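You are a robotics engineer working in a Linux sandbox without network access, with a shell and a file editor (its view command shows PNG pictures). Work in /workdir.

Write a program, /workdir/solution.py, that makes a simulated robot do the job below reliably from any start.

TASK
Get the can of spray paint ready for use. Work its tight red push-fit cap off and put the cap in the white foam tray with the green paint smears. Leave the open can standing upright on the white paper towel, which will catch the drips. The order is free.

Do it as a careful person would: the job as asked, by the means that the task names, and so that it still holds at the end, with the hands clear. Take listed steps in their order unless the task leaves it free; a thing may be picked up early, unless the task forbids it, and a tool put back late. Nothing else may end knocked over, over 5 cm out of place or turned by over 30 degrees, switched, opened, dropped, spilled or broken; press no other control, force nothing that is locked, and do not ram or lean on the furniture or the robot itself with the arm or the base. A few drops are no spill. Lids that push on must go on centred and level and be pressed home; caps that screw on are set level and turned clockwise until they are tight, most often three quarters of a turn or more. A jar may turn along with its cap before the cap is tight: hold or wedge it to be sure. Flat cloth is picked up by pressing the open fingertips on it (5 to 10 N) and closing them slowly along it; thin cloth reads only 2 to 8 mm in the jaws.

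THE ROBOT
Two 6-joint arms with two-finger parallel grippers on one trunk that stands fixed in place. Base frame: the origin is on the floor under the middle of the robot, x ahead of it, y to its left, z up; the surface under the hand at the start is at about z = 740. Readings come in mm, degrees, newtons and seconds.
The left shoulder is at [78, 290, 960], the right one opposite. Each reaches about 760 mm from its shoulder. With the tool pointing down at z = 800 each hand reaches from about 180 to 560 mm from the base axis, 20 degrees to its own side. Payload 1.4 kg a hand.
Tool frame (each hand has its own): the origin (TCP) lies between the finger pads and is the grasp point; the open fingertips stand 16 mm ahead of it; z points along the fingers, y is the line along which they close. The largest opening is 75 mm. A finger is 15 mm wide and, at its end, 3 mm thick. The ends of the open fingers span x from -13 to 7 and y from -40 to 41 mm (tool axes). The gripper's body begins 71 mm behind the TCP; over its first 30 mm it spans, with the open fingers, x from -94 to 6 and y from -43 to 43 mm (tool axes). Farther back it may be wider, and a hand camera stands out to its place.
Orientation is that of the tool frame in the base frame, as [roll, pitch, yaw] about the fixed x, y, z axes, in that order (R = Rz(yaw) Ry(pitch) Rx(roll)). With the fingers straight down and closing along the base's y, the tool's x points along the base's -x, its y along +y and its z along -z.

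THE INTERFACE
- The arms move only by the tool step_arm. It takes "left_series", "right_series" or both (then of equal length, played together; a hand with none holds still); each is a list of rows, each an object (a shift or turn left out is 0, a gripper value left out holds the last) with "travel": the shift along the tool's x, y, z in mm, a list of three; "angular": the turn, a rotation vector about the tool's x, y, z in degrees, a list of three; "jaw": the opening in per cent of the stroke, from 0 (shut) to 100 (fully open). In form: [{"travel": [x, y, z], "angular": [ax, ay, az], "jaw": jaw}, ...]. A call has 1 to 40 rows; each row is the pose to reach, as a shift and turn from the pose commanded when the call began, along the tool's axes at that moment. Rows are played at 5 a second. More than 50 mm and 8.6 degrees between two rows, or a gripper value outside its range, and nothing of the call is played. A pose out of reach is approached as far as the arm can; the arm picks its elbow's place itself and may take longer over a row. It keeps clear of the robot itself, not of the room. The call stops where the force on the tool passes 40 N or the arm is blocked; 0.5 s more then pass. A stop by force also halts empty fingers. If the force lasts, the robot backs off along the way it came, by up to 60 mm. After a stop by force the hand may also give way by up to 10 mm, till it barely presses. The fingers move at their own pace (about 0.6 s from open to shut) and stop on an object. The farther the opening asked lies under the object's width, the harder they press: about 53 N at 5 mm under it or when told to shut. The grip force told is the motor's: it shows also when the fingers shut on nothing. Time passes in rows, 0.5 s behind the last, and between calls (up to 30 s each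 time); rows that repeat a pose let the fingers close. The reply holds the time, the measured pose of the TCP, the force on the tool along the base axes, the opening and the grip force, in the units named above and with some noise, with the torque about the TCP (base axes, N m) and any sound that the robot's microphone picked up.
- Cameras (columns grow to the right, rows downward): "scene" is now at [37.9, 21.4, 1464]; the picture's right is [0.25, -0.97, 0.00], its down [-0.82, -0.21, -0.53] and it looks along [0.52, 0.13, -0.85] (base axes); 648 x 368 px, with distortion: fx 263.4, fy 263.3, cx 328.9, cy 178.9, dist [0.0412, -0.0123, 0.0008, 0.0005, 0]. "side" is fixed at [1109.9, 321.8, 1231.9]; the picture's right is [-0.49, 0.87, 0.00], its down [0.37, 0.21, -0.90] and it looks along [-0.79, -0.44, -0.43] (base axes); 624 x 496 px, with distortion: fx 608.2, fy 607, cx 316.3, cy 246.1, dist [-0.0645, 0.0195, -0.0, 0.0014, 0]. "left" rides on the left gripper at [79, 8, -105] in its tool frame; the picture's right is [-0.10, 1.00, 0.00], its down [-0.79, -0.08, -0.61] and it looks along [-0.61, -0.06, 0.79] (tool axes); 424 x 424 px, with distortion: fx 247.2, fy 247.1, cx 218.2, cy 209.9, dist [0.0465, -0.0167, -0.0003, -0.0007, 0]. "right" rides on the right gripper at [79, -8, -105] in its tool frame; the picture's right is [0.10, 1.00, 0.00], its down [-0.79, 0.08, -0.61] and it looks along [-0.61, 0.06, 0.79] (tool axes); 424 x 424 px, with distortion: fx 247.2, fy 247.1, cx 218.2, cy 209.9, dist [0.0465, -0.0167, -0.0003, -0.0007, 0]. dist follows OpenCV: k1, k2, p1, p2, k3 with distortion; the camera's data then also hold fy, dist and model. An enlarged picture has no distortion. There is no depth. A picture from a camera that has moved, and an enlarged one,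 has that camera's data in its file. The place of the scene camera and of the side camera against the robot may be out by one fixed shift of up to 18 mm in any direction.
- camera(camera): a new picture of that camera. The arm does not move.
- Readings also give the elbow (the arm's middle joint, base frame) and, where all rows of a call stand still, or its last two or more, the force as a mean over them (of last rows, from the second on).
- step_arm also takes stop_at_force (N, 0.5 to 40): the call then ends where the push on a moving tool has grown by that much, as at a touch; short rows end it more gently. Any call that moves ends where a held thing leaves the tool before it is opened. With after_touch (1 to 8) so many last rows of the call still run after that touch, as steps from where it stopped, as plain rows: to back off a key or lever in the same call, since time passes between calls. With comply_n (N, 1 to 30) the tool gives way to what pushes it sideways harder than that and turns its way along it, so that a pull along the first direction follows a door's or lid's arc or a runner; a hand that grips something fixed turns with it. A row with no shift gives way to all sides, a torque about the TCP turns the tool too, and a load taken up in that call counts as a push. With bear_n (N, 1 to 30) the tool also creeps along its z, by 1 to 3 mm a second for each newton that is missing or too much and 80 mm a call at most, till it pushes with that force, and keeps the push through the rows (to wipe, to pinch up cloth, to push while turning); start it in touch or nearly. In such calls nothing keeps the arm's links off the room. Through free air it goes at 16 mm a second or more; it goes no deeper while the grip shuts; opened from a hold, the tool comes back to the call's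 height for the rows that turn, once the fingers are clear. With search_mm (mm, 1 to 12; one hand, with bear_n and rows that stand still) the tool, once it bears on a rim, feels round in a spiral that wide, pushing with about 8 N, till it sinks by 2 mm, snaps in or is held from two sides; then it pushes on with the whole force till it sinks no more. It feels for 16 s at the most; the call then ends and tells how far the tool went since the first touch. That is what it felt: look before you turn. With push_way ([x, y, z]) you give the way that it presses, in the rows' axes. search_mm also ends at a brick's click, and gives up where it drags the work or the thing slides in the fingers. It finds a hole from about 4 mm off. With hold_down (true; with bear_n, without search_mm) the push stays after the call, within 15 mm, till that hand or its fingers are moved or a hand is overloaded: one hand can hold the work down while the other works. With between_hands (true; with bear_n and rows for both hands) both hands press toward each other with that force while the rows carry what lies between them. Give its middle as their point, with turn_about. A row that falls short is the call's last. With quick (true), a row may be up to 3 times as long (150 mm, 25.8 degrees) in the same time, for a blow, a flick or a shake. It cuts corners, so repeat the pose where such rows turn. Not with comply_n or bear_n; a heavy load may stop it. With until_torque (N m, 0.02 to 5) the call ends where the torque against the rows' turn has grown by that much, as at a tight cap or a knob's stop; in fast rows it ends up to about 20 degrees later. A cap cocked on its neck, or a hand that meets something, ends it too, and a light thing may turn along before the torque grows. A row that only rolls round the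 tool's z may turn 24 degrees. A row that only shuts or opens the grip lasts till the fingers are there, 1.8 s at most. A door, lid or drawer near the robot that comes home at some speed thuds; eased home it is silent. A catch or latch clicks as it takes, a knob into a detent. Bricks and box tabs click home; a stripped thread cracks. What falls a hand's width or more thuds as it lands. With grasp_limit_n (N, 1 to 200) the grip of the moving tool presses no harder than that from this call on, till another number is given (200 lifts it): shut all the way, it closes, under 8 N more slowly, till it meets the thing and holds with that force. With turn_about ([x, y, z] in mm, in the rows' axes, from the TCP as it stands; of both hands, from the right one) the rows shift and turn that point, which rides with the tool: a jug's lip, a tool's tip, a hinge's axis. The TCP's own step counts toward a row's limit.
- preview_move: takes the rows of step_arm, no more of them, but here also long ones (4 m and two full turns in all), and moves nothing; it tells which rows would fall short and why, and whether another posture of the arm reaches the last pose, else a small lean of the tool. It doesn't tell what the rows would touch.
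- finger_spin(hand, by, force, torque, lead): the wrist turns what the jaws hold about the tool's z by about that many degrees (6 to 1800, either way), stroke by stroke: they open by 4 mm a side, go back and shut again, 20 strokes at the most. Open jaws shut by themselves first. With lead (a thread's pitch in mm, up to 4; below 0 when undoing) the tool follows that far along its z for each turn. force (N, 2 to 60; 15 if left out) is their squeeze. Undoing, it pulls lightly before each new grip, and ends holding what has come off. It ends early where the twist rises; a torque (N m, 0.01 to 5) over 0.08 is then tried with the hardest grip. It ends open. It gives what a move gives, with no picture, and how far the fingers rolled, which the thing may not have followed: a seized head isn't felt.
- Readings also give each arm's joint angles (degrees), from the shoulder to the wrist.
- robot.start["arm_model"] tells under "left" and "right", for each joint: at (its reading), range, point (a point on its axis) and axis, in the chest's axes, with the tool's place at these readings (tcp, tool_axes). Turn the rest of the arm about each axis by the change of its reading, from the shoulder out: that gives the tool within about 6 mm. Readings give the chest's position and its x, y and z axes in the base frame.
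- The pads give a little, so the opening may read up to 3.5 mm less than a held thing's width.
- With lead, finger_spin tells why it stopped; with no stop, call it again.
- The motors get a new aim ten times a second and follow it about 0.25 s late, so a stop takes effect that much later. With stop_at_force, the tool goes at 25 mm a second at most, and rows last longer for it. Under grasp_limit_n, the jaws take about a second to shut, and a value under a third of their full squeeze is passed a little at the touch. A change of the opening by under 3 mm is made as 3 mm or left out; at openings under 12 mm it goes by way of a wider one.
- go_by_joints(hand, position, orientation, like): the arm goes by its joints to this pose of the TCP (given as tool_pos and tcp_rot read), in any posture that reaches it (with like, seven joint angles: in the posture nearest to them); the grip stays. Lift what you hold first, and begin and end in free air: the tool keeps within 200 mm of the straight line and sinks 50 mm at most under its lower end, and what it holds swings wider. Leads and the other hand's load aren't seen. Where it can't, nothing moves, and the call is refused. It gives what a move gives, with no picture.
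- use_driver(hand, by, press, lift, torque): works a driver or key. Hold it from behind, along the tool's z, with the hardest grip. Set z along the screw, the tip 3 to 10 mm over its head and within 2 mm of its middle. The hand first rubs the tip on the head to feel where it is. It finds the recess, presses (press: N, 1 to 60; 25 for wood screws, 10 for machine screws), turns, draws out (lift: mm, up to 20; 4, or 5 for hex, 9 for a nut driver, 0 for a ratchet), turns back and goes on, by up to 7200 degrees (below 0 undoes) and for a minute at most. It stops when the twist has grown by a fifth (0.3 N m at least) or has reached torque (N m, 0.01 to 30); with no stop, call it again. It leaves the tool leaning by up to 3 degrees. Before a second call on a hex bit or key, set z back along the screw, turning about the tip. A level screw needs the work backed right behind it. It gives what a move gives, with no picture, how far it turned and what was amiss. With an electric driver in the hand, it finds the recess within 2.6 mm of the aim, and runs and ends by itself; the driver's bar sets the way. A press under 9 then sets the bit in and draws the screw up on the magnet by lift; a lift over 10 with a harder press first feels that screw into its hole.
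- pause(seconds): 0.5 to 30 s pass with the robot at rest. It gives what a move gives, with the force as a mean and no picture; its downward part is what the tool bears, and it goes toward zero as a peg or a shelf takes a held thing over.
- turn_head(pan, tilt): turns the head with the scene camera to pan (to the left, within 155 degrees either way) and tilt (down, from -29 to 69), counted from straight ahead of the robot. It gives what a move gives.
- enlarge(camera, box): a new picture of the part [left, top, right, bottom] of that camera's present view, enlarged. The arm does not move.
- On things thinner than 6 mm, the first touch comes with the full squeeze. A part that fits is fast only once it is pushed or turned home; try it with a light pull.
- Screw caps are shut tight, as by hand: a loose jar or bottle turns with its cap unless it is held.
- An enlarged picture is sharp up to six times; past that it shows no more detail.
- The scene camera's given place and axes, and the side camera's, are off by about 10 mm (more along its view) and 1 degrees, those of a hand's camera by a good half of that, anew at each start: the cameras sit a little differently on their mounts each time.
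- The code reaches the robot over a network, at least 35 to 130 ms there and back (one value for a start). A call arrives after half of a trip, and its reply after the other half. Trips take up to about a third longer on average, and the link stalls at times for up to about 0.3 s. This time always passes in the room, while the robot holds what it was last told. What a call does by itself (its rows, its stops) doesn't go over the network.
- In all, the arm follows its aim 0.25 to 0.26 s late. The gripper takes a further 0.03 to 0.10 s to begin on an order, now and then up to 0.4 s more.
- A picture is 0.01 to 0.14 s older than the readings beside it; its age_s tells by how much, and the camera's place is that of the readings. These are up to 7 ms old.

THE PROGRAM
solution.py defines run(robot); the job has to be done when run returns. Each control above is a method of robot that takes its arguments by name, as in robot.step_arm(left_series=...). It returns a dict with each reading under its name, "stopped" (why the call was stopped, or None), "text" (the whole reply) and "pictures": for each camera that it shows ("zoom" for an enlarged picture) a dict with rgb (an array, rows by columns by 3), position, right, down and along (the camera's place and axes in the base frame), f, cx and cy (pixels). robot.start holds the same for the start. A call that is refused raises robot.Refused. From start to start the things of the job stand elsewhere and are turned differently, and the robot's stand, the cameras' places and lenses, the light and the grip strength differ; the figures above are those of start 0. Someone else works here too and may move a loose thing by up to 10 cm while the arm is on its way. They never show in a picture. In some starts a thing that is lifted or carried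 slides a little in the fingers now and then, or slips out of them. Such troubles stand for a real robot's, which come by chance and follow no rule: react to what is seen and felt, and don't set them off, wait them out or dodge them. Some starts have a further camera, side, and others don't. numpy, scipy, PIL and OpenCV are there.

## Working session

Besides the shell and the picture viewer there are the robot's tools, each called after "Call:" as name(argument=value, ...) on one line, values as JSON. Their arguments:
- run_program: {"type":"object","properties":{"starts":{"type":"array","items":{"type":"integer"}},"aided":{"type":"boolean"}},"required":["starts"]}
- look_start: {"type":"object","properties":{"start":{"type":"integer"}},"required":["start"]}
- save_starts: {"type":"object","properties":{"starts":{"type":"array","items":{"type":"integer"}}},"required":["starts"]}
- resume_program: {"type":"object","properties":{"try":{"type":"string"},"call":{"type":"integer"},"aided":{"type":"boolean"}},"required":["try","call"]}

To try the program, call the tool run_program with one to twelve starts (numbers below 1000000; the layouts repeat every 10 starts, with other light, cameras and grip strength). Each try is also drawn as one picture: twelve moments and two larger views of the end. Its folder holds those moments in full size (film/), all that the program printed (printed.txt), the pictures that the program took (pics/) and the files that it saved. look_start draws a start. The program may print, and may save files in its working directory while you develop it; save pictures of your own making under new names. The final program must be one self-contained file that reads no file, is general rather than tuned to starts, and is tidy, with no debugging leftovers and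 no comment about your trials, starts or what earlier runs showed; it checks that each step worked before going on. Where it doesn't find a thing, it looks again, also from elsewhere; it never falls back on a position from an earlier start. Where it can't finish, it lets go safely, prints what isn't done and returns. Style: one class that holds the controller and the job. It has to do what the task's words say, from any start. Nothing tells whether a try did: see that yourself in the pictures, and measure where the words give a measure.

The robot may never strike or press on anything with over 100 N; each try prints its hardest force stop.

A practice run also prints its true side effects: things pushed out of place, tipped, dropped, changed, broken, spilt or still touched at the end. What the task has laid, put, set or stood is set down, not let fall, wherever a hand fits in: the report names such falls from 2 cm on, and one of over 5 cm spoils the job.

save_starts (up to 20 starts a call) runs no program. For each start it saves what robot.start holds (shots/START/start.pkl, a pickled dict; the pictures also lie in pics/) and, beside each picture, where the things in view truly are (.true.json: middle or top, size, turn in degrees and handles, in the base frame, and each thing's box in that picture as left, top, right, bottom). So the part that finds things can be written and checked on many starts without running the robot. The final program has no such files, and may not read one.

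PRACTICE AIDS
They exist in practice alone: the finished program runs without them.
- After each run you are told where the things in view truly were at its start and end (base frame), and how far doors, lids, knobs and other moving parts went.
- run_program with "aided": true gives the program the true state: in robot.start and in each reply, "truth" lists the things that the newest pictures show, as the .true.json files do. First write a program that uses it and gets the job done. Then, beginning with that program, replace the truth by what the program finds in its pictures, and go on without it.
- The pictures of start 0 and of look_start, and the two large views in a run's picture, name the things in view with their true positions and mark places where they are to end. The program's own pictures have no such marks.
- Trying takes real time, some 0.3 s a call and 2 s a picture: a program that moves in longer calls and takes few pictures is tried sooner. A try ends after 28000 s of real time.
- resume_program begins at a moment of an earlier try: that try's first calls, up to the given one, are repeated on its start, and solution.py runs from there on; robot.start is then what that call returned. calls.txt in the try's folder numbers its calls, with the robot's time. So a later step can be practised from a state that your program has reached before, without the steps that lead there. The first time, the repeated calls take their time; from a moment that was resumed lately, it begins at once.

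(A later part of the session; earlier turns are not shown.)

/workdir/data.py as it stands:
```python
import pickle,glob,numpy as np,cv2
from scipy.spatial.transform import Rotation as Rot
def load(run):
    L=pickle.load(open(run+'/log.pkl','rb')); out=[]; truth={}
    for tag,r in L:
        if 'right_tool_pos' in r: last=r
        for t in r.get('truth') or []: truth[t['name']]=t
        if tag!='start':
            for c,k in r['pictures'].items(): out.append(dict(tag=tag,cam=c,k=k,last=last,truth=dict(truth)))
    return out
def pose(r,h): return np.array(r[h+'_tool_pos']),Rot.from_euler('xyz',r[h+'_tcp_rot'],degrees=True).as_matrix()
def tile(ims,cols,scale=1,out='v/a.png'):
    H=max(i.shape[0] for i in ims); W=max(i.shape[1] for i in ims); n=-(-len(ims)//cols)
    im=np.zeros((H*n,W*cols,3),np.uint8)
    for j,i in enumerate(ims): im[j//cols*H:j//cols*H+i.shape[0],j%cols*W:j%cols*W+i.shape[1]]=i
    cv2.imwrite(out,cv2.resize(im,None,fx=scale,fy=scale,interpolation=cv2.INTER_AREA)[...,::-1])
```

Call:
run_program(starts=[26,29,23,32,33,34], aided=true)

```text
start 26: the program ran to its end; ended at 181 s after 118 calls; force stops 0; side effects: none; picture: runs/028_start26/film.png
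truly, at the start (base frame, mm): spray can middle [434.0, 119.0, 830.0], turned -129.0 degrees; white foam tray middle [307.0, -102.0, 751.0], turned -100.0 degrees; stained paper towel middle [659.0, -88.0, 742.0], its own corners [[685.0, 14.0, 741.0], [554.0, -101.0, 741.0], [633.0, -191.0, 741.0], [764.0, -75.0, 741.0]], 100% lying open; black spare pickup middle [423.0, -330.0, 749.0], turned -159.0 degrees; mint spare pickup middle [440.0, -242.0, 749.0], turned -141.0 degrees; cream spare pickup middle [514.0, -239.0, 749.0], turned -118.0 degrees; coil tester middle [560.0, -376.0, 758.0], turned -135.0 degrees; lid middle [434.0, 119.0, 913.0], turned -129.0 degrees; tester power button middle [552.0, -421.0, 776.0], slid to -0.0 (shut 0.0, open 2.0); temperature dial middle [450.0, -492.0, 777.0], turned to 135.0 degrees (shut 0.0, open 270.0); soldering iron lead middle [302.0, -465.0, 748.0]; soldering station power button middle [417.0, -534.0, 804.0], slid to -0.0 (shut 0.0, open 2.0); 9 V cell middle [608.0, -424.0, 773.0], turned -135.0 degrees; soldering station middle [484.0, -554.0, 789.0], turned -135.0 degrees; rinsing glass middle [693.0, -438.0, 786.0], turned -135.0 degrees; soldering iron middle [354.0, -651.0, 778.0], turned -135.0 degrees
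truly, at the end (base frame, mm): spray can middle [649.0, -93.0, 830.0], turned 156.0 degrees; white foam tray middle [297.0, -91.0, 751.0], turned -104.0 degrees; stained paper towel middle [658.0, -86.0, 742.0], its own corners [[676.0, 18.0, 741.0], [554.0, -104.0, 747.0], [639.0, -191.0, 741.0], [762.0, -68.0, 741.0]], 100% lying open; soldering station power button middle [417.0, -534.0, 804.0], slid to -0.0 (shut 0.0, open 2.0); soldering iron lead middle [302.0, -465.0, 748.0]; temperature dial middle [450.0, -492.0, 777.0], turned to 135.0 degrees (shut 0.0, open 270.0); soldering iron middle [354.0, -651.0, 778.0], turned -135.0 degrees; black spare pickup middle [423.0, -330.0, 749.0], turned -159.0 degrees; soldering station middle [484.0, -554.0, 789.0], turned -135.0 degrees; potentiometer in its wooden jig middle [198.0, -651.0, 755.0], turned -149.0 degrees; soldering iron stand middle [359.0, -656.0, 768.0], turned -135.0 degrees; mint spare pickup middle [440.0, -242.0, 749.0], turned -141.0 degrees; tester power button middle [552.0, -421.0, 776.0], slid to -0.0 (shut 0.0, open 2.0); coil tester middle [560.0, -376.0, 758.0], turned -135.0 degrees; lid middle [269.0, -130.0, 770.0], turned -113.0 degrees; cream spare pickup middle [514.0, -239.0, 749.0], turned -118.0 degrees
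truly, parts that move: tester power button slides from 0 (shut) to 2 (open) mm: -0 at the start, -0 to -0 on the way, -0 at the end; temperature dial turns from 0 (shut) to 270 (open) degrees: 135 at the start, 135 to 135 on the way, 135 at the end; soldering station power button slides from 0 (shut) to 2 (open) mm: -0 at the start, -0 to -0 on the way, -0 at the end

start 29: the program ran to its end; ended at 185 s after 120 calls; force stops 0; side effects: none; picture: runs/028_start29/film.png
truly, at the start (base frame, mm): spray can middle [664.0, 80.0, 830.0], turned 83.0 degrees; white foam tray middle [367.0, -161.0, 751.0], turned 38.0 degrees; stained paper towel middle [729.0, -88.0, 742.0], its own corners [[756.0, 14.0, 741.0], [625.0, -101.0, 741.0], [704.0, -191.0, 741.0], [835.0, -75.0, 741.0]], 100% lying open; mint spare pickup middle [511.0, -242.0, 749.0], turned -141.0 degrees; black spare pickup middle [494.0, -330.0, 749.0], turned -159.0 degrees
truly, at the end (base frame, mm): spray can middle [727.0, -89.0, 830.0], turned 10.0 degrees; white foam tray middle [365.0, -159.0, 751.0], turned 38.0 degrees; stained paper towel middle [729.0, -88.0, 741.0], its own corners [[754.0, 15.0, 741.0], [624.0, -101.0, 746.0], [704.0, -191.0, 741.0], [835.0, -75.0, 741.0]], 100% lying open; soldering iron lead middle [373.0, -465.0, 748.0]; soldering station power button middle [487.0, -534.0, 804.0], slid to -0.0 (shut 0.0, open 2.0); soldering iron middle [425.0, -651.0, 778.0], turned -135.0 degrees; temperature dial middle [520.0, -492.0, 777.0], turned to 135.0 degrees (shut 0.0, open 270.0); potentiometer in its wooden jig middle [269.0, -651.0, 755.0], turned -149.0 degrees; black spare pickup middle [494.0, -330.0, 749.0], turned -159.0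 degrees; lid middle [377.0, -156.0, 770.0], turned 120.0 degrees; soldering station middle [554.0, -554.0, 789.0], turned -135.0 degrees; soldering iron stand middle [430.0, -656.0, 768.0], turned -135.0 degrees; bottle cap middle [251.0, -767.0, 803.0], turned -110.0 degrees; mint spare pickup middle [511.0, -242.0, 749.0], turned -141.0 degrees; tester power button middle [623.0, -421.0, 776.0], slid to -0.0 (shut 0.0, open 2.0); green paint dropper bottle middle [251.0, -767.0, 774.0], turned -110.0 degrees
truly, parts that move: soldering station power button slides from 0 (shut) to 2 (open) mm: -0 at the start, -0 to -0 on the way, -0 at the end; temperature dial turns from 0 (shut) to 270 (open) degrees: 135 at the start, 135 to 135 on the way, 135 at the end; tester power button slides from 0 (shut) to 2 (open) mm: -0 at the start, -0 to -0 on the way, -0 at the end

start 23: the program ran to its end; ended at 216 s after 139 calls; force stops 0; side effects: none; picture: runs/028_start23/film.png
truly, at the start (base frame, mm): spray can middle [501.0, 233.0, 830.0], turned 48.0 degrees; white foam tray middle [330.0, -3.0, 751.0], turned -122.0 degrees; stained paper towel middle [659.0, -17.0, 742.0], its own corners [[685.0, 85.0, 741.0], [554.0, -31.0, 741.0], [633.0, -120.0, 741.0], [764.0, -5.0, 741.0]], 100% lying open; black spare pickup middle [423.0, -259.0, 749.0], turned -159.0 degrees; temperature dial middle [450.0, -421.0, 777.0], turned to 135.0 degrees (shut 0.0, open 270.0); soldering station power button middle [417.0, -463.0, 804.0], slid to -0.0 (shut 0.0, open 2.0); mint spare pickup middle [440.0, -171.0, 749.0], turned -141.0 degrees; soldering iron lead middle [302.0, -395.0, 748.0]; tester power button middle [552.0, -350.0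, 776.0], slid to -0.0 (shut 0.0, open 2.0); coil tester middle [560.0, -305.0, 758.0], turned -135.0 degrees; cream spare pickup middle [514.0, -168.0, 749.0], turned -118.0 degrees; soldering station middle [484.0, -484.0, 789.0], turned -135.0 degrees; 9 V cell middle [608.0, -354.0, 773.0], turned -135.0 degrees; lid middle [501.0, 233.0, 913.0], turned 48.0 degrees; soldering iron middle [354.0, -581.0, 778.0], turned -135.0 degrees; soldering iron stand middle [359.0, -585.0, 768.0], turned -135.0 degrees
truly, at the end (base frame, mm): spray can middle [659.0, -22.0, 831.0], turned -24.0 degrees; white foam tray middle [335.0, -7.0, 751.0], turned -122.0 degrees; stained paper towel middle [659.0, -17.0, 741.0], its own corners [[685.0, 86.0, 741.0], [553.0, -30.0, 745.0], [633.0, -120.0, 741.0], [764.0, -4.0, 741.0]], 100% lying open; soldering station power button middle [417.0, -463.0, 804.0], slid to -0.0 (shut 0.0, open 2.0); soldering iron lead middle [302.0, -395.0, 748.0]; soldering iron middle [354.0, -581.0, 778.0], turned -135.0 degrees; temperature dial middle [450.0, -421.0, 777.0], turned to 135.0 degrees (shut 0.0, open 270.0); soldering station middle [484.0, -484.0, 789.0], turned -135.0 degrees; potentiometer in its wooden jig middle [198.0, -580.0, 755.0], turned -149.0 degrees; soldering iron stand middle [359.0, -585.0, 768.0], turned -135.0 degrees; black spare pickup middle [423.0, -259.0, 749.0], turned -159.0 degrees; tester power button middle [552.0, -350.0, 776.0], slid to -0.0 (shut 0.0, open 2.0); reel of solder middle [314.0, -686.0, 760.0], turned -124.0 degrees; solder reel stand middle [329.0, -697.0, 761.0], turned -124.0 degrees; coil tester middle [560.0, -305.0, 758.0], turned -135.0 degrees; mint spare pickup middle [440.0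, -171.0, 749.0], turned -141.0 degrees
truly, parts that move: temperature dial turns from 0 (shut) to 270 (open) degrees: 135 at the start, 135 to 135 on the way, 135 at the end; soldering station power button slides from 0 (shut) to 2 (open) mm: -0 at the start, -0 to -0 on the way, -0 at the end; tester power button slides from 0 (shut) to 2 (open) mm: -0 at the start, -0 to -0 on the way, -0 at the end

start 32: the program ran to its end; ended at 132 s after 81 calls; force stops 0; side effects: none; picture: runs/028_start32/film.png
truly, at the start (base frame, mm): spray can middle [516.0, 10.0, 830.0], turned -175.0 degrees; white foam tray middle [342.0, -161.0, 751.0], turned 42.0 degrees; stained paper towel middle [659.0, -88.0, 742.0], its own corners [[685.0, 14.0, 741.0], [554.0, -101.0, 741.0], [633.0, -191.0, 741.0], [764.0, -75.0, 741.0]], 100% lying open; lid middle [516.0, 10.0, 913.0], turned -175.0 degrees; mint spare pickup middle [440.0, -242.0, 749.0], turned -141.0 degrees; black spare pickup middle [423.0, -330.0, 749.0], turned -159.0 degrees; cream spare pickup middle [514.0, -239.0, 749.0], turned -118.0 degrees
truly, at the end (base frame, mm): spray can middle [661.0, -87.0, 830.0], turned 114.0 degrees; white foam tray middle [340.0, -160.0, 751.0], turned 41.0 degrees; stained paper towel middle [658.0, -87.0, 741.0], its own corners [[685.0, 16.0, 741.0], [553.0, -99.0, 745.0], [633.0, -190.0, 741.0], [764.0, -75.0, 741.0]], 100% lying open; soldering iron lead middle [302.0, -465.0, 748.0]; soldering station power button middle [417.0, -534.0, 804.0], slid to -0.0 (shut 0.0, open 2.0); temperature dial middle [450.0, -492.0, 777.0], turned to 135.0 degrees (shut 0.0, open 270.0); black spare pickup middle [423.0, -330.0, 749.0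], turned -159.0 degrees; soldering iron middle [354.0, -651.0, 778.0], turned -135.0 degrees; soldering station middle [484.0, -554.0, 789.0], turned -135.0 degrees; mint spare pickup middle [440.0, -242.0, 749.0], turned -141.0 degrees; potentiometer in its wooden jig middle [198.0, -651.0, 755.0], turned -149.0 degrees; tester power button middle [552.0, -421.0, 776.0], slid to -0.0 (shut 0.0, open 2.0); lid middle [348.0, -155.0, 770.0], turned -146.0 degrees; soldering iron stand middle [359.0, -656.0, 768.0], turned -135.0 degrees; coil tester middle [560.0, -376.0, 758.0], turned -135.0 degrees; cream spare pickup middle [514.0, -239.0, 749.0], turned -118.0 degrees
truly, parts that move: soldering station power button slides from 0 (shut) to 2 (open) mm: -0 at the start, -0 to -0 on the way, -0 at the end; temperature dial turns from 0 (shut) to 270 (open) degrees: 135 at the start, 135 to 135 on the way, 135 at the end; tester power button slides from 0 (shut) to 2 (open) mm: -0 at the start, -0 to -0 on the way, -0 at the end

start 33: the program ran to its end; ended at 269 s after 177 calls; force stops 0; side effects: none; picture: runs/028_start33/film.png
truly, at the start (base frame, mm): spray can middle [501.0, 233.0, 830.0], turned 48.0 degrees; white foam tray middle [330.0, -3.0, 751.0], turned -122.0 degrees; stained paper towel middle [659.0, -17.0, 742.0], its own corners [[685.0, 85.0, 741.0], [554.0, -31.0, 741.0], [633.0, -120.0, 741.0], [764.0, -5.0, 741.0]], 100% lying open; black spare pickup middle [423.0, -259.0, 749.0], turned -159.0 degrees; temperature dial middle [450.0, -421.0, 777.0], turned to 135.0 degrees (shut 0.0, open 270.0); soldering station power button middle [417.0, -463.0, 804.0], slid to -0.0 (shut 0.0, open 2.0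); mint spare pickup middle [440.0, -171.0, 749.0], turned -141.0 degrees; soldering iron lead middle [302.0, -395.0, 748.0]; tester power button middle [552.0, -350.0, 776.0], slid to -0.0 (shut 0.0, open 2.0); coil tester middle [560.0, -305.0, 758.0], turned -135.0 degrees; cream spare pickup middle [514.0, -168.0, 749.0], turned -118.0 degrees; lid middle [501.0, 233.0, 913.0], turned 48.0 degrees; soldering station middle [484.0, -484.0, 789.0], turned -135.0 degrees; 9 V cell middle [608.0, -354.0, 773.0], turned -135.0 degrees; soldering iron stand middle [359.0, -585.0, 768.0], turned -135.0 degrees; rinsing glass middle [693.0, -368.0, 786.0], turned -135.0 degrees
truly, at the end (base frame, mm): spray can middle [660.0, -7.0, 830.0], turned -2.0 degrees; white foam tray middle [336.0, -10.0, 751.0], turned -123.0 degrees; stained paper towel middle [658.0, -17.0, 741.0], its own corners [[684.0, 86.0, 741.0], [553.0, -30.0, 745.0], [634.0, -121.0, 741.0], [764.0, -4.0, 741.0]], 100% lying open; soldering station power button middle [417.0, -463.0, 804.0], slid to -0.0 (shut 0.0, open 2.0); soldering iron lead middle [302.0, -395.0, 748.0]; soldering iron middle [354.0, -581.0, 778.0], turned -135.0 degrees; temperature dial middle [450.0, -421.0, 777.0], turned to 135.0 degrees (shut 0.0, open 270.0); soldering station middle [484.0, -484.0, 789.0], turned -135.0 degrees; potentiometer in its wooden jig middle [198.0, -580.0, 755.0], turned -149.0 degrees; soldering iron stand middle [359.0, -585.0, 768.0], turned -135.0 degrees; black spare pickup middle [423.0, -259.0, 749.0], turned -159.0 degrees; tester power button middle [552.0, -350.0, 776.0], slid to -0.0 (shut 0.0, open 2.0); reel of solder middle [314.0, -686.0, 760.0], turned -124.0 degrees; green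 paint dropper bottle middle [180.0, -697.0, 774.0], turned -110.0 degrees; solder reel stand middle [329.0, -697.0, 761.0], turned -124.0 degrees; coil tester middle [560.0, -305.0, 758.0], turned -135.0 degrees
truly, parts that move: temperature dial turns from 0 (shut) to 270 (open) degrees: 135 at the start, 135 to 135 on the way, 135 at the end; soldering station power button slides from 0 (shut) to 2 (open) mm: -0 at the start, -0 to -0 on the way, -0 at the end; tester power button slides from 0 (shut) to 2 (open) mm: -0 at the start, -0 to -0 on the way, -0 at the end

start 34: the program ran to its end; ended at 190 s after 120 calls; force stops 0; side effects: none; picture: runs/028_start34/film.png
truly, at the start (base frame, mm): spray can middle [600.0, 28.0, 830.0], turned 40.0 degrees; white foam tray middle [313.0, -161.0, 751.0], turned -144.0 degrees; stained paper towel middle [694.0, -123.0, 742.0], its own corners [[721.0, -21.0, 741.0], [589.0, -137.0, 741.0], [669.0, -226.0, 741.0], [800.0, -111.0, 741.0]], 100% lying open; lid middle [600.0, 28.0, 913.0], turned 40.0 degrees; mint spare pickup middle [475.0, -277.0, 749.0], turned -141.0 degrees; black spare pickup middle [459.0, -365.0, 749.0], turned -159.0 degrees
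truly, at the end (base frame, mm): spray can middle [707.0, -118.0, 830.0], turned -27.0 degrees; white foam tray middle [314.0, -164.0, 751.0], turned -145.0 degrees; stained paper towel middle [693.0, -123.0, 741.0], its own corners [[718.0, -20.0, 741.0], [588.0, -138.0, 743.0], [670.0, -227.0, 741.0], [799.0, -109.0, 741.0]], 100% lying open; soldering iron lead middle [338.0, -501.0, 748.0]; soldering station power button middle [452.0, -569.0, 804.0], slid to -0.0 (shut 0.0, open 2.0); temperature dial middle [485.0, -528.0, 777.0], turned to 135.0 degrees (shut 0.0, open 270.0); black spare pickup middle [459.0, -365.0, 749.0], turned -159.0 degrees; soldering iron middle [390.0, -687.0, 778.0], turned -135.0 degrees; lid middle [318.0, -168.0, 770.0], turned 75.0 degrees; soldering station middle [519.0, -590.0, 789.0], turned -135.0 degrees; potentiometer in its wooden jig middle [233.0, -686.0, 755.0], turned -149.0 degrees; mint spare pickup middle [475.0, -277.0, 749.0], turned -141.0 degrees; soldering iron stand middle [394.0, -691.0, 768.0], turned -135.0 degrees; tester power button middle [588.0, -456.0, 776.0], slid to -0.0 (shut 0.0, open 2.0); coil tester middle [595.0, -411.0, 758.0], turned -135.0 degrees; cream spare pickup middle [549.0, -274.0, 749.0], turned -118.0 degrees
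truly, parts that move: temperature dial turns from 0 (shut) to 270 (open) degrees: 135 at the start, 135 to 135 on the way, 135 at the end; tester power button slides from 0 (shut) to 2 (open) mm: -0 at the start, -0 to -0 on the way, -0 at the end; soldering station power button slides from 0 (shut) to 2 (open) mm: -0 at the start, -0 to -0 on the way, -0 at the end
```

```bash
cd /workdir && python3 summ.py runs/028_*; cut -c1-210 runs/028_start26/dev.txt | sed -n 60,260p | grep -v "camera\|enlarge" | head -120
```

```text
== runs/028_start23
   110 # SETBACK can't find the can
   126 put_cap/set_down/set_jaw  tray moved [ 9 -9  0]
   end 139 can-towel [ 0 -5 90] 1 cap-tray [-3  2 19] 0 slid white 
== runs/028_start26
   115 survey  tray moved [-10  15  -2]
   end 118 can-towel [-9 -7 88] 0 cap-tray [-28 -39  19] 0 slid 79:-2/0.97 white 118:tray0.46 
== runs/028_start29
   111 put_cap tilt 5
   end 120 can-towel [-2 -1 89] 0 cap-tray [12  3 19] 0 slid 84:2/0.87 86:3/0.87 88:3/0.87 white 
== runs/028_start32
   78 survey  tray moved [-6  9  0]
   end 81 can-towel [ 3  0 89] 0 cap-tray [ 8  5 19] 0 slid white 
== runs/028_start33
   23 hover 0 1
   23 # SETBACK the can has slid in the right hand
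   104 hover 5 5
   104 # SETBACK the can has slid in the right hand
   110 park tilt 5
   116 survey can moved [-13 -10   0] 0
   168 put_cap/set_down/set_jaw  tray moved [ 7 -8  0]
   end 177 can-towel [ 2 10 89] 0 cap-tray [-3 -2 19] 0 slid 23:66/0.81 104:24/0.83 white 
== runs/028_start34
   111 put_cap/set_down/set_jaw  tray moved [  5 -10   0]
   end 120 can-towel [14  5 89] 0 cap-tray [ 4 -4 19] 0 slid white 
   # [{'part': 'capped', 'foot': [508.4, 51.8, 740.0], 'axis': [0.0, -0.0, 1.0], 'quality': 0.84}, {'part': 'open', 'foot': [507.7, 51.7, 740.0], 'axis': [0.0, -0.0, 1.0], 'quality': 0.76}, {'part': 'cap', 'foo
   # tray 0.56 [306.6, -124.9, 740.0]
   # towel 0.66 [706.3, -68.6, 740.0]
   # spot [508.0, 51.0, 740.0]
45 uncap/take t 68.2 | R [ 508.1 -162.7  952.5] [180.  64. -91.] F[-1. -0.  0.] g74.7/0 
   # fit 210 [472.7, 44.7, 845.1] [3.2, -2.5] 0.99
47 uncap/take t 71.4 | R [478.7 -86.9 887.6] [ 162.   78. -108.] F[ 4. -1. -2.] g74.7/0 
   # fit 130 [474.1, 42.0, 845.7] [3.1, -3.3] 0.98
49 uncap/take t 74.0 | R [475.  -43.7 877.9] [ 168.   80. -101.] F[ 1. -2.  2.] g74.7/0 
   # fit 85 [474.0, 39.5, 843.9] [3.0, -2.8] 0.96
51 uncap/take t 76.3 | R [470.6 -12.8 849.7] [ 163.   78. -107.] F[-0. -1.  2.] g74.7/0 
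   # fit 50 [475.4, 38.0, 844.0] [3.0, -2.4] 0.93
53 uncap/take t 78.6 | R [475.7  10.5 848.8] [ 165.   78. -105.] F[-3. -2.  1.] g74.7/0 
54 uncap/take t 80.2 | R [476.6  38.1 844.9] [ 165.   78. -104.] F[-5. -3.  2.] g74.7/0 
   # left over [1.0, 1.1, 0.1]
55 uncap/take/set_jaw/set_jaw t 82.1 | R [476.7  38.4 845.1] [ 165.   78. -105.] F[-4. -3.  2.] g64.6/54 
   # bias [-33.0, -13.8, 4.0] [-2.4, -3.0]
57 uncap/take t 87.5 | L [508.6 212.4 989.7] [179.  48.  90.] F[-11.  -1.  -4.] g75.1/0 
   # fit 160 [476.1, 30.6, 915.5] [1.9, 0.8] 0.95
59 uncap/take t 90.2 | L [480.  159.4 966.6] [-176.   44.   92.] F[7. 2. 1.] g75.1/0 
   # fit 130 [477.0, 31.5, 915.9] [1.6, 0.5] 0.94
61 uncap/take t 92.7 | L [477.8 117.6 938.3] [-178.   42.   92.] F[1. 2. 0.] g75.1/0 
   # fit 85 [477.7, 31.4, 917.1] [1.5, 0.7] 0.95
63 uncap/take t 95.0 | L [477.7  81.5 937.9] [-179.   43.   90.] F[0. 1. 0.] g75.1/0 
   # fit 50 [477.4, 31.9, 917.2] [1.5, 0.5] 0.96
65 uncap/take t 97.4 | L [474.9  60.6 922.6] [-178.   43.   91.] F[-4.  2. -0.] g75.1/0 
66 uncap/take t 99.0 | L [477.1  32.7 915.8] [-178.   42.   92.] F[-11.   4.  -2.] g75.1/0 
   # left over [-1.5, 0.2, -0.5]
67 uncap/take/set_jaw/set_jaw t 100.4 | L [477.5  32.  916.2] [-178.   42.   91.] F[-5.  3. -0.] g65.0/53 
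   # bias [-31.1, -19.9, -0.8] [-0.5, 1.5]
69 uncap t 103.0 | L [477.9  30.4 924.4] [-178.   42.   91.] F[-6.  1. -2.] g65.0/54 | R [477.3  38.6 844.8] [ 165.   78. -104.] F[-4. -3.  4.] g64.6/54  heard:pop
70 uncap t 104.8 | L [479.6  30.2 972. ] [-179.   42.   91.] F[-7.  2. -2.] g65.0/54 
71 uncap/carry_cap t 111.0 | L [537.5 135.8 821. ] [-178.   43.  166.] F[ 0. -0.  2.] g65.0/54 
73 uncap/put_can/lift_can/hop t 117.5 | R [487.7  38.3 877.9] [ 156.   80. -166.] F[-1. -1. -0.] g64.6/54 
   # slid -1 0.97
   # towel 0.6 [665.5, -80.9, 740.0]
76 uncap/put_can/carry_can/hop t 121.1 | R [511.4  10.1 874.7] [ 159.   77. -167.] F[-3. -1. -1.] g64.6/54 
   # slid -1 0.94
78 uncap/put_can/carry_can/hop t 124.0 | R [548.5 -16.4 877.5] [ 158.   78. -172.] F[-2. -0.  0.] g64.6/53 
   # slid -2 0.97
80 uncap/put_can/carry_can/hop t 126.6 | R [578.4 -43.3 875.6] [ 158.   78. -175.] F[-3. -1. -1.] g64.6/54 
   # slid -1 0.98
82 uncap/put_can/carry_can/hop t 129.5 | R [609.9 -69.3 876.6] [ 157.   78. -179.] F[-2. -1. -1.] g64.6/54 
   # slid -1 0.95
84 uncap/put_can/carry_can/hop t 132.4 | R [642.3 -96.2 874.9] [159.  78. 179.] F[-2. -0. -1.] g64.6/54 
   # slid -1 0.97
86 uncap/put_can/set_down t 133.6 | R [643.  -96.4 868.5] [158.  78. 178.] F[ 3.  1. -1.] g64.6/54 
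87 uncap/put_can/set_down t 134.8 | R [642.8 -96.7 858.6] [158.  78. 178.] F[-2. -0.  1.] g64.6/54 
88 uncap/put_can/set_down t 136.0 | R [641.6 -96.5 849.5] [157.  78. 178.] F[-1. -0. -2.] g64.6/54 
89 uncap/put_can/set_down t 137.2 | R [643.1 -96.8 846.5] [156.  79. 176.] F[-3. -1.  1.] g64.6/54 
90 uncap/put_can/set_down t 138.4 | R [645.2 -96.4 846.5] [155.  79. 175.] F[-2.  0.  2.] g64.6/54 
91 uncap/put_can/set_down t 139.6 | R [645.6 -95.9 846.4] [155.  79. 176.] F[-3. -0.  1.] g64.6/54 
   # down 26.9 True
93 uncap/put_can/set_down/set_jaw/set_jaw t 141.1 | R [646.8 -95.2 850.1] [152.  80. 173.] F[-3. -0.  1.] g74.7/0 
95 park t 143.6 | R [ 567.1 -125.8  895.2] [151.  80. 171.] F[ 3.  1. -3.] g74.7/0 
96 park t 145.1 | R [ 564.2 -126.6  997.8] [152.  80. 172.] F[ 1.  0. -4.] g74.7/0 
97 park t 149.2 | R [ 279.1 -426.8 1034.1] [179.  11. 160.] F[-3.  4. -4.] g74.7/0 
98 survey turn_head None [('y can', [649, -93, 830], 0), (' tray', [307, -102, 751], 0), ('towel', [658, -86, 742], None), ('lid', [536, 138, 817], 1)]
   # [{'part': 'capped', 'foot': [662.8, -72.0, 740.0], 'axis': [-0.0, -0.0, 1.0], 'quality': 0.44}, {'part': 'open', 'foot': [697.3, -76.0, 740.0], 'axis': [-0.0, 0.0, 1.0], 'quality': 0.83}, {'part': 'cap', '
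   # tray 0.56 [306.6, -125.0, 740.0]
   # towel 0.63 [703.1, -66.3, 740.0]
   # on can [-11.1, -1.7]
   # tray 0.56 [306.6, -125.0, 740.0]
102 put_cap/carry_cap t 160.4 | L [ 275.5 -141.5  811.4] [-178.   42.  122.] F[1. 0. 0.] g65.0/54 
103 put_cap/set_down t 161.6 | L [ 276.3 -144.2  803. ] [-178.   42.  122.] F[-2.  4.  2.] g65.0/54 
104 put_cap/set_down t 162.8 | L [ 276.7 -146.5  794. ] [-178.   43.  122.] F[-1.  1.  2.] g65.0/54 
105 put_cap/set_down t 163.9 | L [ 276.3 -146.   784.5] [-178.   42.  122.] F[-1.  2.  2.] g65.0/54 
106 put_cap/set_down t 165.1 | L [ 276.7 -149.   778.3] [-178.   43.  121.] F[ 2. -2.  2.] g65.0/53 
107 put_cap/set_down t 166.3 | L [ 277.1 -150.5  778.1] [-178.   44.  122.] F[-0.  1.  5.] g65.0/54 
108 put_cap/set_down t 167.5 | L [ 277.5 -150.9  777.3] [-178.   44.  122.] F[-3.  5.  8.] g65.0/54 
   # down 19.0 True
110 put_cap/set_down/set_jaw/set_jaw t 169.0 | L [ 275.6 -146.2  767.3] [-178.   43.  122.] F[-1.  1.  4.] g74.9/0 
112 park t 171.3 | L [243.8 -85.8 818. ] [-178.   40.  121.] F[ 2. -4. -2.] g74.9/0  left hand out of reach, approached as far as the arm can:row 8 (row 8: the arm would meet the robot's body; short by 4.0 mm a
113 park t 173.5 | L [242.9 -82.  994.8] [-178.   42.  122.] F[-0.  5. -3.] g74.9/0 
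114 park t 177.8 | L [ 277.1  425.3 1031.6] [-179.   10. -160.] F[-2. -3. -2.] g74.9/0 
115 survey turn_head None [('y can', [649, -93, 830], 0), (' tray', [297, -91, 751], 0), ('towel', [658, -86, 742], None), ('lid', [269, -130, 770], 0)]
   # [{'part': 'capped', 'foot': [225.7, -107.7, 740.0], 'axis': [0.0, 0.0, 1.0], 'quality': 0.25}, {'part': 'open', 'foot': [268.3, -108.3, 740.0], 'axis': [0.0, 0.0, 1.0], 'quality': 0.48}, {'part': 'cap', 'f
   # [{'part': 'capped', 'foot': [663.7, -72.1, 740.0], 'axis': [-0.0, -0.0, 1.0], 'quality': 0.45}, {'part': 'open', 'foot': [697.3, -76.0, 740.0], 'axis': [-0.0, 0.0, 1.0], 'quality': 0.82}, {'part': 'cap', '
   # tray 0.46 [327.6, -83.1, 740.0]
   # towel 0.62 [703.1, -66.0, 740.0]
   # on can [-11.3, -1.9]
   # on cap [-46.8, 22.2]
```

View /workdir/runs/028_start26/film.png

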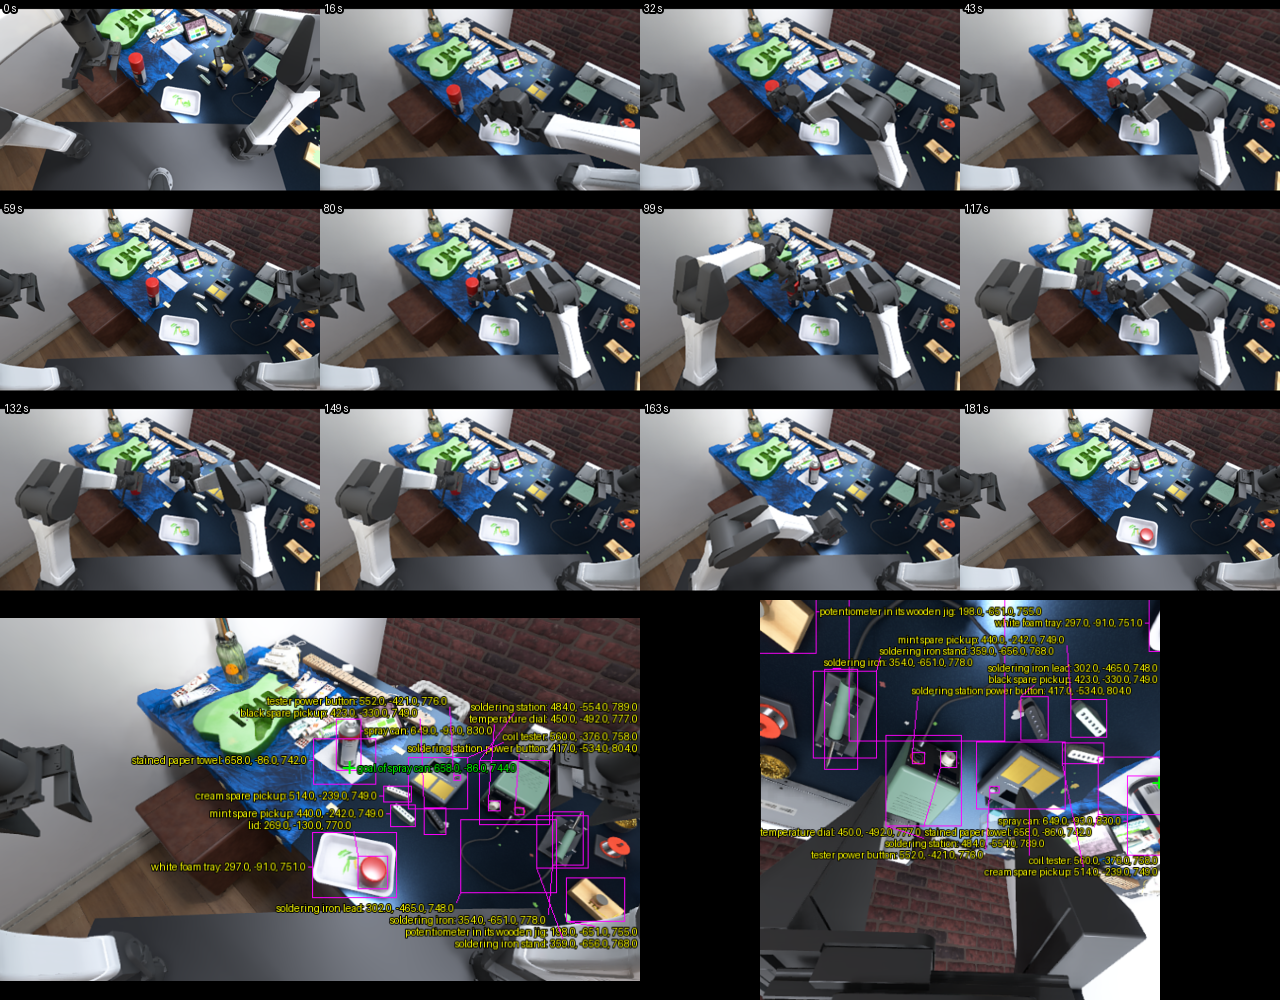

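```bash
cd /workdir && cut -c1-330 runs/028_start23/dev.txt | awk '/^9[5-9] |^1[0-3][0-9] /{p=1} p' | grep -v "camera\|enlarge" | head -50; echo; cut -c1-200 runs/028_start33/dev.txt | awk '/^(19|10[0-9]|11[0-9]) /{p=1} /^(36|120) /{p=0} p' | grep -v "#.*part"
```

```text
96 park t 143.9 | R [578.9 -53.9 907.6] [-153.   83. -130.] F[ 4.  1. -2.] g74.8/0 
97 park t 145.5 | R [575.8 -55.8 998.1] [-154.   83. -131.] F[ 1. -0. -5.] g74.8/0 
98 park t 149.7 | R [ 282.1 -426.  1034.1] [179.  11. 160.] F[-2.  2. -3.] g74.8/0 
99 survey turn_head None [('y can', [659, -22, 831], 1), (' tray', [330, -3, 751], 0), ('towel', [659, -17, 741], None), ('lid', [557, 231, 808], 5)]
   # [{'part': 'capped', 'foot': [635.1, -34.6, 740.0], 'axis': [-0.0, -0.0, 1.0], 'quality': 0.41}, {'part': 'open', 'foot': [674.9, -36.2, 740.0], 'axis': [0.0, -0.0, 1.0], 'quality': 0.54}, {'part': 'cap', 'foot': [786.0, -50.0, 740.0], 'axis': [-0.0, -0.0, 1.0], 'quality': 0.36}]
   # [{'part': 'capped', 'foot': [440.8, 168.1, 740.0], 'axis': [0.0, 0.0, 1.0], 'quality': 0.25}, {'part': 'open', 'foot': [441.6, 180.4, 740.0], 'axis': [-0.0, -0.0, 1.0], 'quality': 0.35}, {'part': 'cap', 'foot': [605.2, 238.5, 740.0], 'axis': [-0.0, 0.0, 1.0], 'quality': 0.34}]
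   # tray 0.6 [340.8, -4.6, 740.0]
   # towel 0.74 [671.8, -30.7, 740.0]
103 survey turn_head None [('y can', [659, -22, 831], 1), (' tray', [330, -3, 751], 0), ('towel', [659, -17, 741], None), ('lid', [557, 231, 808], 5)]
   # [{'part': 'capped', 'foot': [648.8, -34.9, 740.0], 'axis': [-0.0, -0.0, 1.0], 'quality': 0.38}, {'part': 'open', 'foot': [676.7, -34.5, 740.0], 'axis': [0.0, -0.0, 1.0], 'quality': 0.6}, {'part': 'cap', 'foot': [785.3, -42.6, 740.0], 'axis': [-0.0, 0.0, 1.0], 'quality': 0.38}]
   # [{'part': 'capped', 'foot': [435.2, 150.2, 740.0], 'axis': [-0.0, 0.0, 1.0], 'quality': 0.25}, {'part': 'open', 'foot': [445.7, 180.0, 740.0], 'axis': [0.0, 0.0, 1.0], 'quality': 0.36}, {'part': 'cap', 'foot': [605.6, 241.3, 740.0], 'axis': [-0.0, 0.0, 1.0], 'quality': 0.34}]
   # tray 0.62 [342.2, -3.6, 740.0]
   # towel 0.75 [673.7, -30.0, 740.0]
107 survey turn_head None [('y can', [659, -22, 831], 1), (' tray', [330, -3, 751], 0), ('towel', [659, -17, 741], None), ('lid', [556, 231, 808], 5)]
   # [{'part': 'capped', 'foot': [663.1, -37.1, 740.0], 'axis': [-0.0, -0.0, 1.0], 'quality': 0.32}, {'part': 'open', 'foot': [674.0, -37.7, 740.0], 'axis': [0.0, -0.0, 1.0], 'quality': 0.51}, {'part': 'cap', 'foot': [788.9, -54.9, 740.0], 'axis': [-0.0, -0.0, 1.0], 'quality': 0.34}]
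   # [{'part': 'capped', 'foot': [442.7, 168.2, 740.0], 'axis': [0.0, 0.0, 1.0], 'quality': 0.26}, {'part': 'open', 'foot': [462.2, 196.5, 740.0], 'axis': [0.0, 0.0, 1.0], 'quality': 0.33}, {'part': 'cap', 'foot': [604.8, 236.4, 740.0], 'axis': [-0.0, 0.0, 1.0], 'quality': 0.37}]
   # tray 0.6 [338.8, -6.5, 740.0]
   # towel 0.73 [670.7, -32.0, 740.0]
   # SETBACK can't find the can
111 survey turn_head None [('y can', [659, -22, 831], 1), (' tray', [330, -3, 751], 0), ('towel', [659, -17, 741], None), ('lid', [556, 232, 808], 5)]
   # [{'part': 'capped', 'foot': [652.6, -34.8, 740.0], 'axis': [-0.0, -0.0, 1.0], 'quality': 0.37}, {'part': 'open', 'foot': [674.8, -36.0, 740.0], 'axis': [0.0, -0.0, 1.0], 'quality': 0.56}, {'part': 'cap', 'foot': [785.5, -48.3, 740.0], 'axis': [-0.0, -0.0, 1.0], 'quality': 0.36}]
   # [{'part': 'capped', 'foot': [447.0, 159.8, 740.0], 'axis': [-0.0, 0.0, 1.0], 'quality': 0.22}, {'part': 'open', 'foot': [440.5, 167.8, 740.0], 'axis': [-0.0, 0.0, 1.0], 'quality': 0.38}, {'part': 'cap', 'foot': [604.4, 238.6, 740.0], 'axis': [-0.0, 0.0, 1.0], 'quality': 0.36}]
   # tray 0.6 [340.7, -4.5, 740.0]
   # towel 0.75 [671.8, -30.6, 740.0]
115 survey turn_head None [('y can', [659, -22, 831], 1), (' tray', [330, -3, 751], 0), ('towel', [659, -17, 741], None), ('lid', [556, 232, 807], 5)]
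   # [{'part': 'capped', 'foot': [649.2, -35.0, 740.0], 'axis': [-0.0, -0.0, 1.0], 'quality': 0.38}, {'part': 'open', 'foot': [676.9, -34.6, 740.0], 'axis': [0.0, -0.0, 1.0], 'quality': 0.63}, {'part': 'cap', 'foot': [784.8, -43.4, 740.0], 'axis': [-0.0, -0.0, 1.0], 'quality': 0.38}]
   # [{'part': 'capped', 'foot': [437.6, 150.2, 740.0], 'axis': [0.0, 0.0, 1.0], 'quality': 0.24}, {'part': 'open', 'foot': [482.1, 180.2, 740.0], 'axis': [0.0, -0.0, 1.0], 'quality': 0.34}, {'part': 'cap', 'foot': [604.6, 241.6, 740.0], 'axis': [-0.0, 0.0, 1.0], 'quality': 0.36}]
   # tray 0.62 [342.4, -3.4, 740.0]
   # towel 0.75 [673.8, -29.9, 740.0]
   # on can [-0.6, -5.5]
   # tray 0.62 [342.4, -3.4, 740.0]
120 put_cap/carry_cap t 190.1 | L [328.    1.9 796. ] [-177.   38.  135.] F[ 2. -0. -2.] g64.8/54 
121 put_cap/set_down t 191.3 | L [327.2  -2.9 793.2] [-177.   39.  135.] F[0. 1. 2.] g64.8/53 
122 put_cap/set_down t 192.5 | L [324.9  -0.2 781.3] [-177.   39.  135.] F[-0.  1.  2.] g64.8/53 
123 put_cap/set_down t 193.7 | L [327.2  -0.9 773.1] [-177.   39.  135.] F[-2.  0.  2.] g64.8/53 
124 put_cap/set_down t 194.9 | L [332.3  -8.3 772. ] [-176.   41.  135.] F[-1.  0.  4.] g64.8/53 
125 put_cap/set_down t 196.1 | L [334.   -8.  771.4] [-176.   41.  135.] F[-3.  1.  7.] g64.8/53 
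   # down 18.3 True
127 put_cap/set_down/set_jaw/set_jaw t 197.6 | L [328.6  -2.3 762.3] [-177.   39.  135.] F[-0. -0.  5.] g74.8/0 
129 park t 200.0 | L [285.3  51.6 829.5] [-177.   36.  135.] F[ 2. -3. -2.] g74.8/0 
130 park t 202.0 | L [285.2  55.1 995.1] [-177.   38.  135.] F[ 1. -0. -3.] g74.8/0 
131 park t 205.8 | L [ 279.7  426.9 1029.1] [-179.   10. -160.] F[-2. -2. -2.] g74.8/0 
132 survey turn_head None [('y can', [659, -22, 831], 1), (' tray', [335, -7, 751], 0), ('towel', [659, -17, 741], None)]
   # [{'part': 'capped', 'foot': [292.6, -13.1, 740.0], 'axis': [0.0, -0.0, 1.0], 'quality': 0.29}, {'part': 'open', 'foot': [304.4, -5.1, 740.0], 'axis': [0.0, -0.0, 1.0], 'quality': 0.57}, {'part': 'cap', 'foot': [336.4, -8.5, 740.0], 'axis': [0.0, -0.0, 1.0], 'quality': 0.88}]
   # [{'part': 'capped', 'foot': [634.6, -34.5, 740.0], 'axis': [-0.0, -0.0, 1.0], 'quality': 0.38}, {'part': 'open', 'foot': [674.8, -36.1, 740.0], 'axis': [0.0, -0.0, 1.0], 'quality': 0.53}, {'part': 'cap', 'foot': [786.2, -49.6, 740.0], 'axis': [-0.0, -0.0, 1.0], 'quality': 0.4}]
   # tray 0.58 [344.1, -8.6, 740.0]
   # towel 0.74 [671.8, -30.6, 740.0]
136 survey turn_head None [('y can', [659, -22, 831], 1), (' tray', [335, -7, 751], 0), ('towel', [659, -17, 741], None)]
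   # [{'part': 'capped', 'foot': [287.2, -19.0, 740.0], 'axis': [-0.0, 0.0, 1.0], 'quality': 0.27}, {'part': 'open', 'foot': [306.4, -6.2, 740.0], 'axis': [0.0, -0.0, 1.0], 'quality': 0.49}, {'part': 'cap', 'foot': [338.0, -7.2, 740.0], 'axis': [0.0, -0.0, 1.0], 'quality': 0.89}]
   # [{'part': 'capped', 'foot': [649.9, -34.9, 740.0], 'axis': [-0.0, -0.0, 1.0], 'quality': 0.4}, {'part': 'open', 'foot': [676.9, -34.7, 740.0], 'axis': [0.0, -0.0, 1.0], 'quality': 0.61}, {'part': 'cap', 'foot': [784.3, -41.4, 740.0], 'axis': [-0.0, 0.0, 1.0], 'quality': 0.36}]

19 move_can/take/set_jaw/set_jaw t 29.3 | R [494.5 242.3 873.1] [-162.   81. -112.] F[-2. -4.  1.] g64.7/53 
20 move_can/take/set_jaw enlarge side [('y can', [501, 233, 830], 0), (' tray', [330, -3, 751], 0), ('towel', [659, -17, 742], None), ('lid', [501, 233, 913], 0)]
   # bias [-9.6, 9.3, 26.1] [-5.4, 2.7]
21 move_can/hold/label camera right [('y can', [501, 233, 830], 0), (' tray', [330, -3, 751], 0), ('towel', [659, -17, 742], None), ('lid', [501, 233, 913], 0)]
22 move_can/lift_can/hop t 33.3 | R [503.5 252.9 943.7] [-119.   87.  -69.] F[0. 1. 2.] g62.1/52 
23 move_can/lift_can/hop/check_slide/label camera right [('y can', [502, 234, 830], 1), (' tray', [330, -3, 751], 0), ('towel', [659, -17, 742], None), ('lid', [501, 233, 914], 1)]
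   # slid 66 0.81
   # SETBACK the can has slid in the right hand
24 park/set_down t 34.8 | R [498.8 248.5 942.4] [-147.   85.  -97.] F[ 4.  6. -2.] g62.1/52 
25 park/set_down t 36.0 | R [496.3 244.1 940.3] [-160.   83. -110.] F[ 1.  1. -1.] g62.1/53 
26 park/set_down t 37.1 | R [495.8 243.9 939.8] [-161.   82. -111.] F[4. 5. 0.] g62.1/52 
27 park/set_down t 38.3 | R [495.1 244.5 939. ] [-162.   82. -112.] F[-1.  0. -0.] g62.1/53 
28 park/set_down t 39.5 | R [494.8 244.9 938.1] [-162.   82. -112.] F[1. 0. 4.] g62.1/53 
   # down 44.4 False
29 park/set_down/set_jaw enlarge side [('y can', [493, 223, 830], 0), (' tray', [330, -3, 751], 0), ('towel', [659, -17, 742], None), ('lid', [493, 224, 913], 0)]
30 park/set_down/set_jaw/set_jaw t 41.0 | R [489.6 236.  905.6] [-167.   76. -117.] F[-0.  0.  2.] g75.1/0 
31 park/set_down/set_jaw enlarge side [('y can', [493, 223, 830], 0), (' tray', [330, -3, 751], 0), ('towel', [659, -17, 742], None), ('lid', [493, 223, 913], 0)]
32 park t 43.5 | R [432.6 166.8 935. ] [-169.   73. -118.] F[ 4.  4. -1.] g75.1/0 
33 park t 44.9 | R [432.2 166.9 998.3] [-167.   76. -116.] F[ 3.  2. -2.] g75.1/0 
34 park t 49.9 | R [ 275.2 -426.9 1029.8] [179.  11. 160.] F[-4.  3. -4.] g75.1/0 
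35 survey turn_head None [('y can', [493, 223, 830], 0), (' tray', [330, -3, 751], 0), ('towel', [659, -17, 742], None), ('lid', [493, 223, 913], 0)]
100 uncap t 150.9 | L [508.8 123.7 962.4] [-178.   38.   92.] F[-8.  2. -2.] g64.1/52 
101 uncap/carry_cap t 157.5 | L [570.8 224.  805.5] [-177.   39.  174.] F[1. 0. 2.] g64.1/53 
102 uncap/hold/label camera right [('y can', [510, 131, 830], 0), (' tray', [330, -3, 751], 0), ('towel', [659, -17, 742], None), ('lid', [568, 228, 807], 5)]
103 uncap/put_can/lift_can/hop t 163.8 | R [510.4 138.2 895.3] [-156.   83. -113.] F[ 0.  0. -2.] g65.2/53 
104 uncap/put_can/lift_can/hop/check_slide/label camera right [('y can', [510, 127, 835], 5), (' tray', [330, -3, 751], 0), ('towel', [659, -17, 742], None), ('lid', [568, 228, 806], 5)]
   # slid 24 0.83
   # SETBACK the can has slid in the right hand
105 park/set_down t 165.1 | R [508.2 136.6 891.5] [-156.   83. -114.] F[ 2.  1. -2.] g65.2/53 
106 park/set_down t 166.2 | R [508.1 136.6 891.2] [-157.   83. -114.] F[ 1.  1. -2.] g65.2/53 
107 park/set_down t 167.4 | R [507.5 136.9 890.2] [-157.   83. -115.] F[ 0. -2. -2.] g65.2/53 
108 park/set_down t 168.7 | R [507.  137.  889.9] [-158.   83. -115.] F[ 1. -2.  0.] g65.2/53 
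109 park/set_down t 169.8 | R [507.4 136.7 889.6] [-159.   83. -116.] F[-1. -2.  2.] g65.2/53 
   # down 44.3 False
110 park/set_down/set_jaw enlarge side [('y can', [508, 125, 832], 5), (' tray', [330, -3, 751], 0), ('towel', [659, -17, 742], None), ('lid', [568, 229, 806], 5)]
111 park/set_down/set_jaw/set_jaw t 171.1 | R [504.3 139.3 887.4] [-165.   82. -122.] F[-1. -2.  1.] g75.1/0 
112 park/set_down/set_jaw enlarge side [('y can', [501, 127, 830], 0), (' tray', [330, -3, 751], 0), ('towel', [659, -17, 742], None), ('lid', [568, 229, 806], 5)]
113 park t 173.6 | R [440.2  80.4 923.2] [-169.   81. -125.] F[ 3.  3. -3.] g75.1/0 
114 park t 175.0 | R [439.2  76.5 997.5] [-168.   82. -124.] F[-0.  0. -4.] g75.1/0 
115 park t 179.6 | R [ 279.3 -426.8 1029.4] [179.  11. 160.] F[-3.  2. -3.] g75.1/0 
116 survey turn_head None [('y can', [488, 117, 830], 0), (' tray', [330, -3, 751], 0), ('towel', [659, -17, 742], None), ('lid', [568, 229, 805], 5)]
117 survey/scene_view camera scene [('y can', [488, 117, 830], 0), (' tray', [330, -3, 751], 0), ('towel', [659, -17, 742], None), ('lid', [568, 229, 805], 5)]
118 survey/find_red enlarge scene [('y can', [488, 117, 830], 0), (' tray', [330, -3, 751], 0), ('towel', [659, -17, 742], None), ('lid', [568, 229, 805], 5)]
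119 survey/find_red enlarge scene [('y can', [488, 117, 830], 0), (' tray', [330, -3, 751], 0), ('towel', [659, -17, 742], None), ('lid', [568, 229, 805], 5)]
   # tray 0.68 [335.0, -3.6, 740.0]
   # towel 0.92 [662.3, -16.8, 740.0]
   # on can [-44.4, 210.9]
```

```bash
cd /workdir && cat > /tmp/a.py <<'E'
import sys; sys.path.insert(0,'/workdir')
from data import *
P=[p for p in load('runs/028_start23') if p['cam'] in('scene',)]
print([p['tag'] for p in P])
ims=[p['k']['rgb'] for p in P[3:6]]
P=[p for p in load('runs/028_start26') if p['cam'] in('scene',)]
ims+=[P[0]['k']['rgb']]
tile(ims,2)
E
python3 /tmp/a.py
```

```text
['survey/scene_view', 'survey/scene_view', 'uncap/put_can/look_again/scene_view', 'survey/scene_view', 'survey/scene_view', 'survey/scene_view', 'survey/scene_view', 'survey/scene_view', 'put_cap/look_again/scene_view', 'survey/scene_view', 'survey/scene_view']
```

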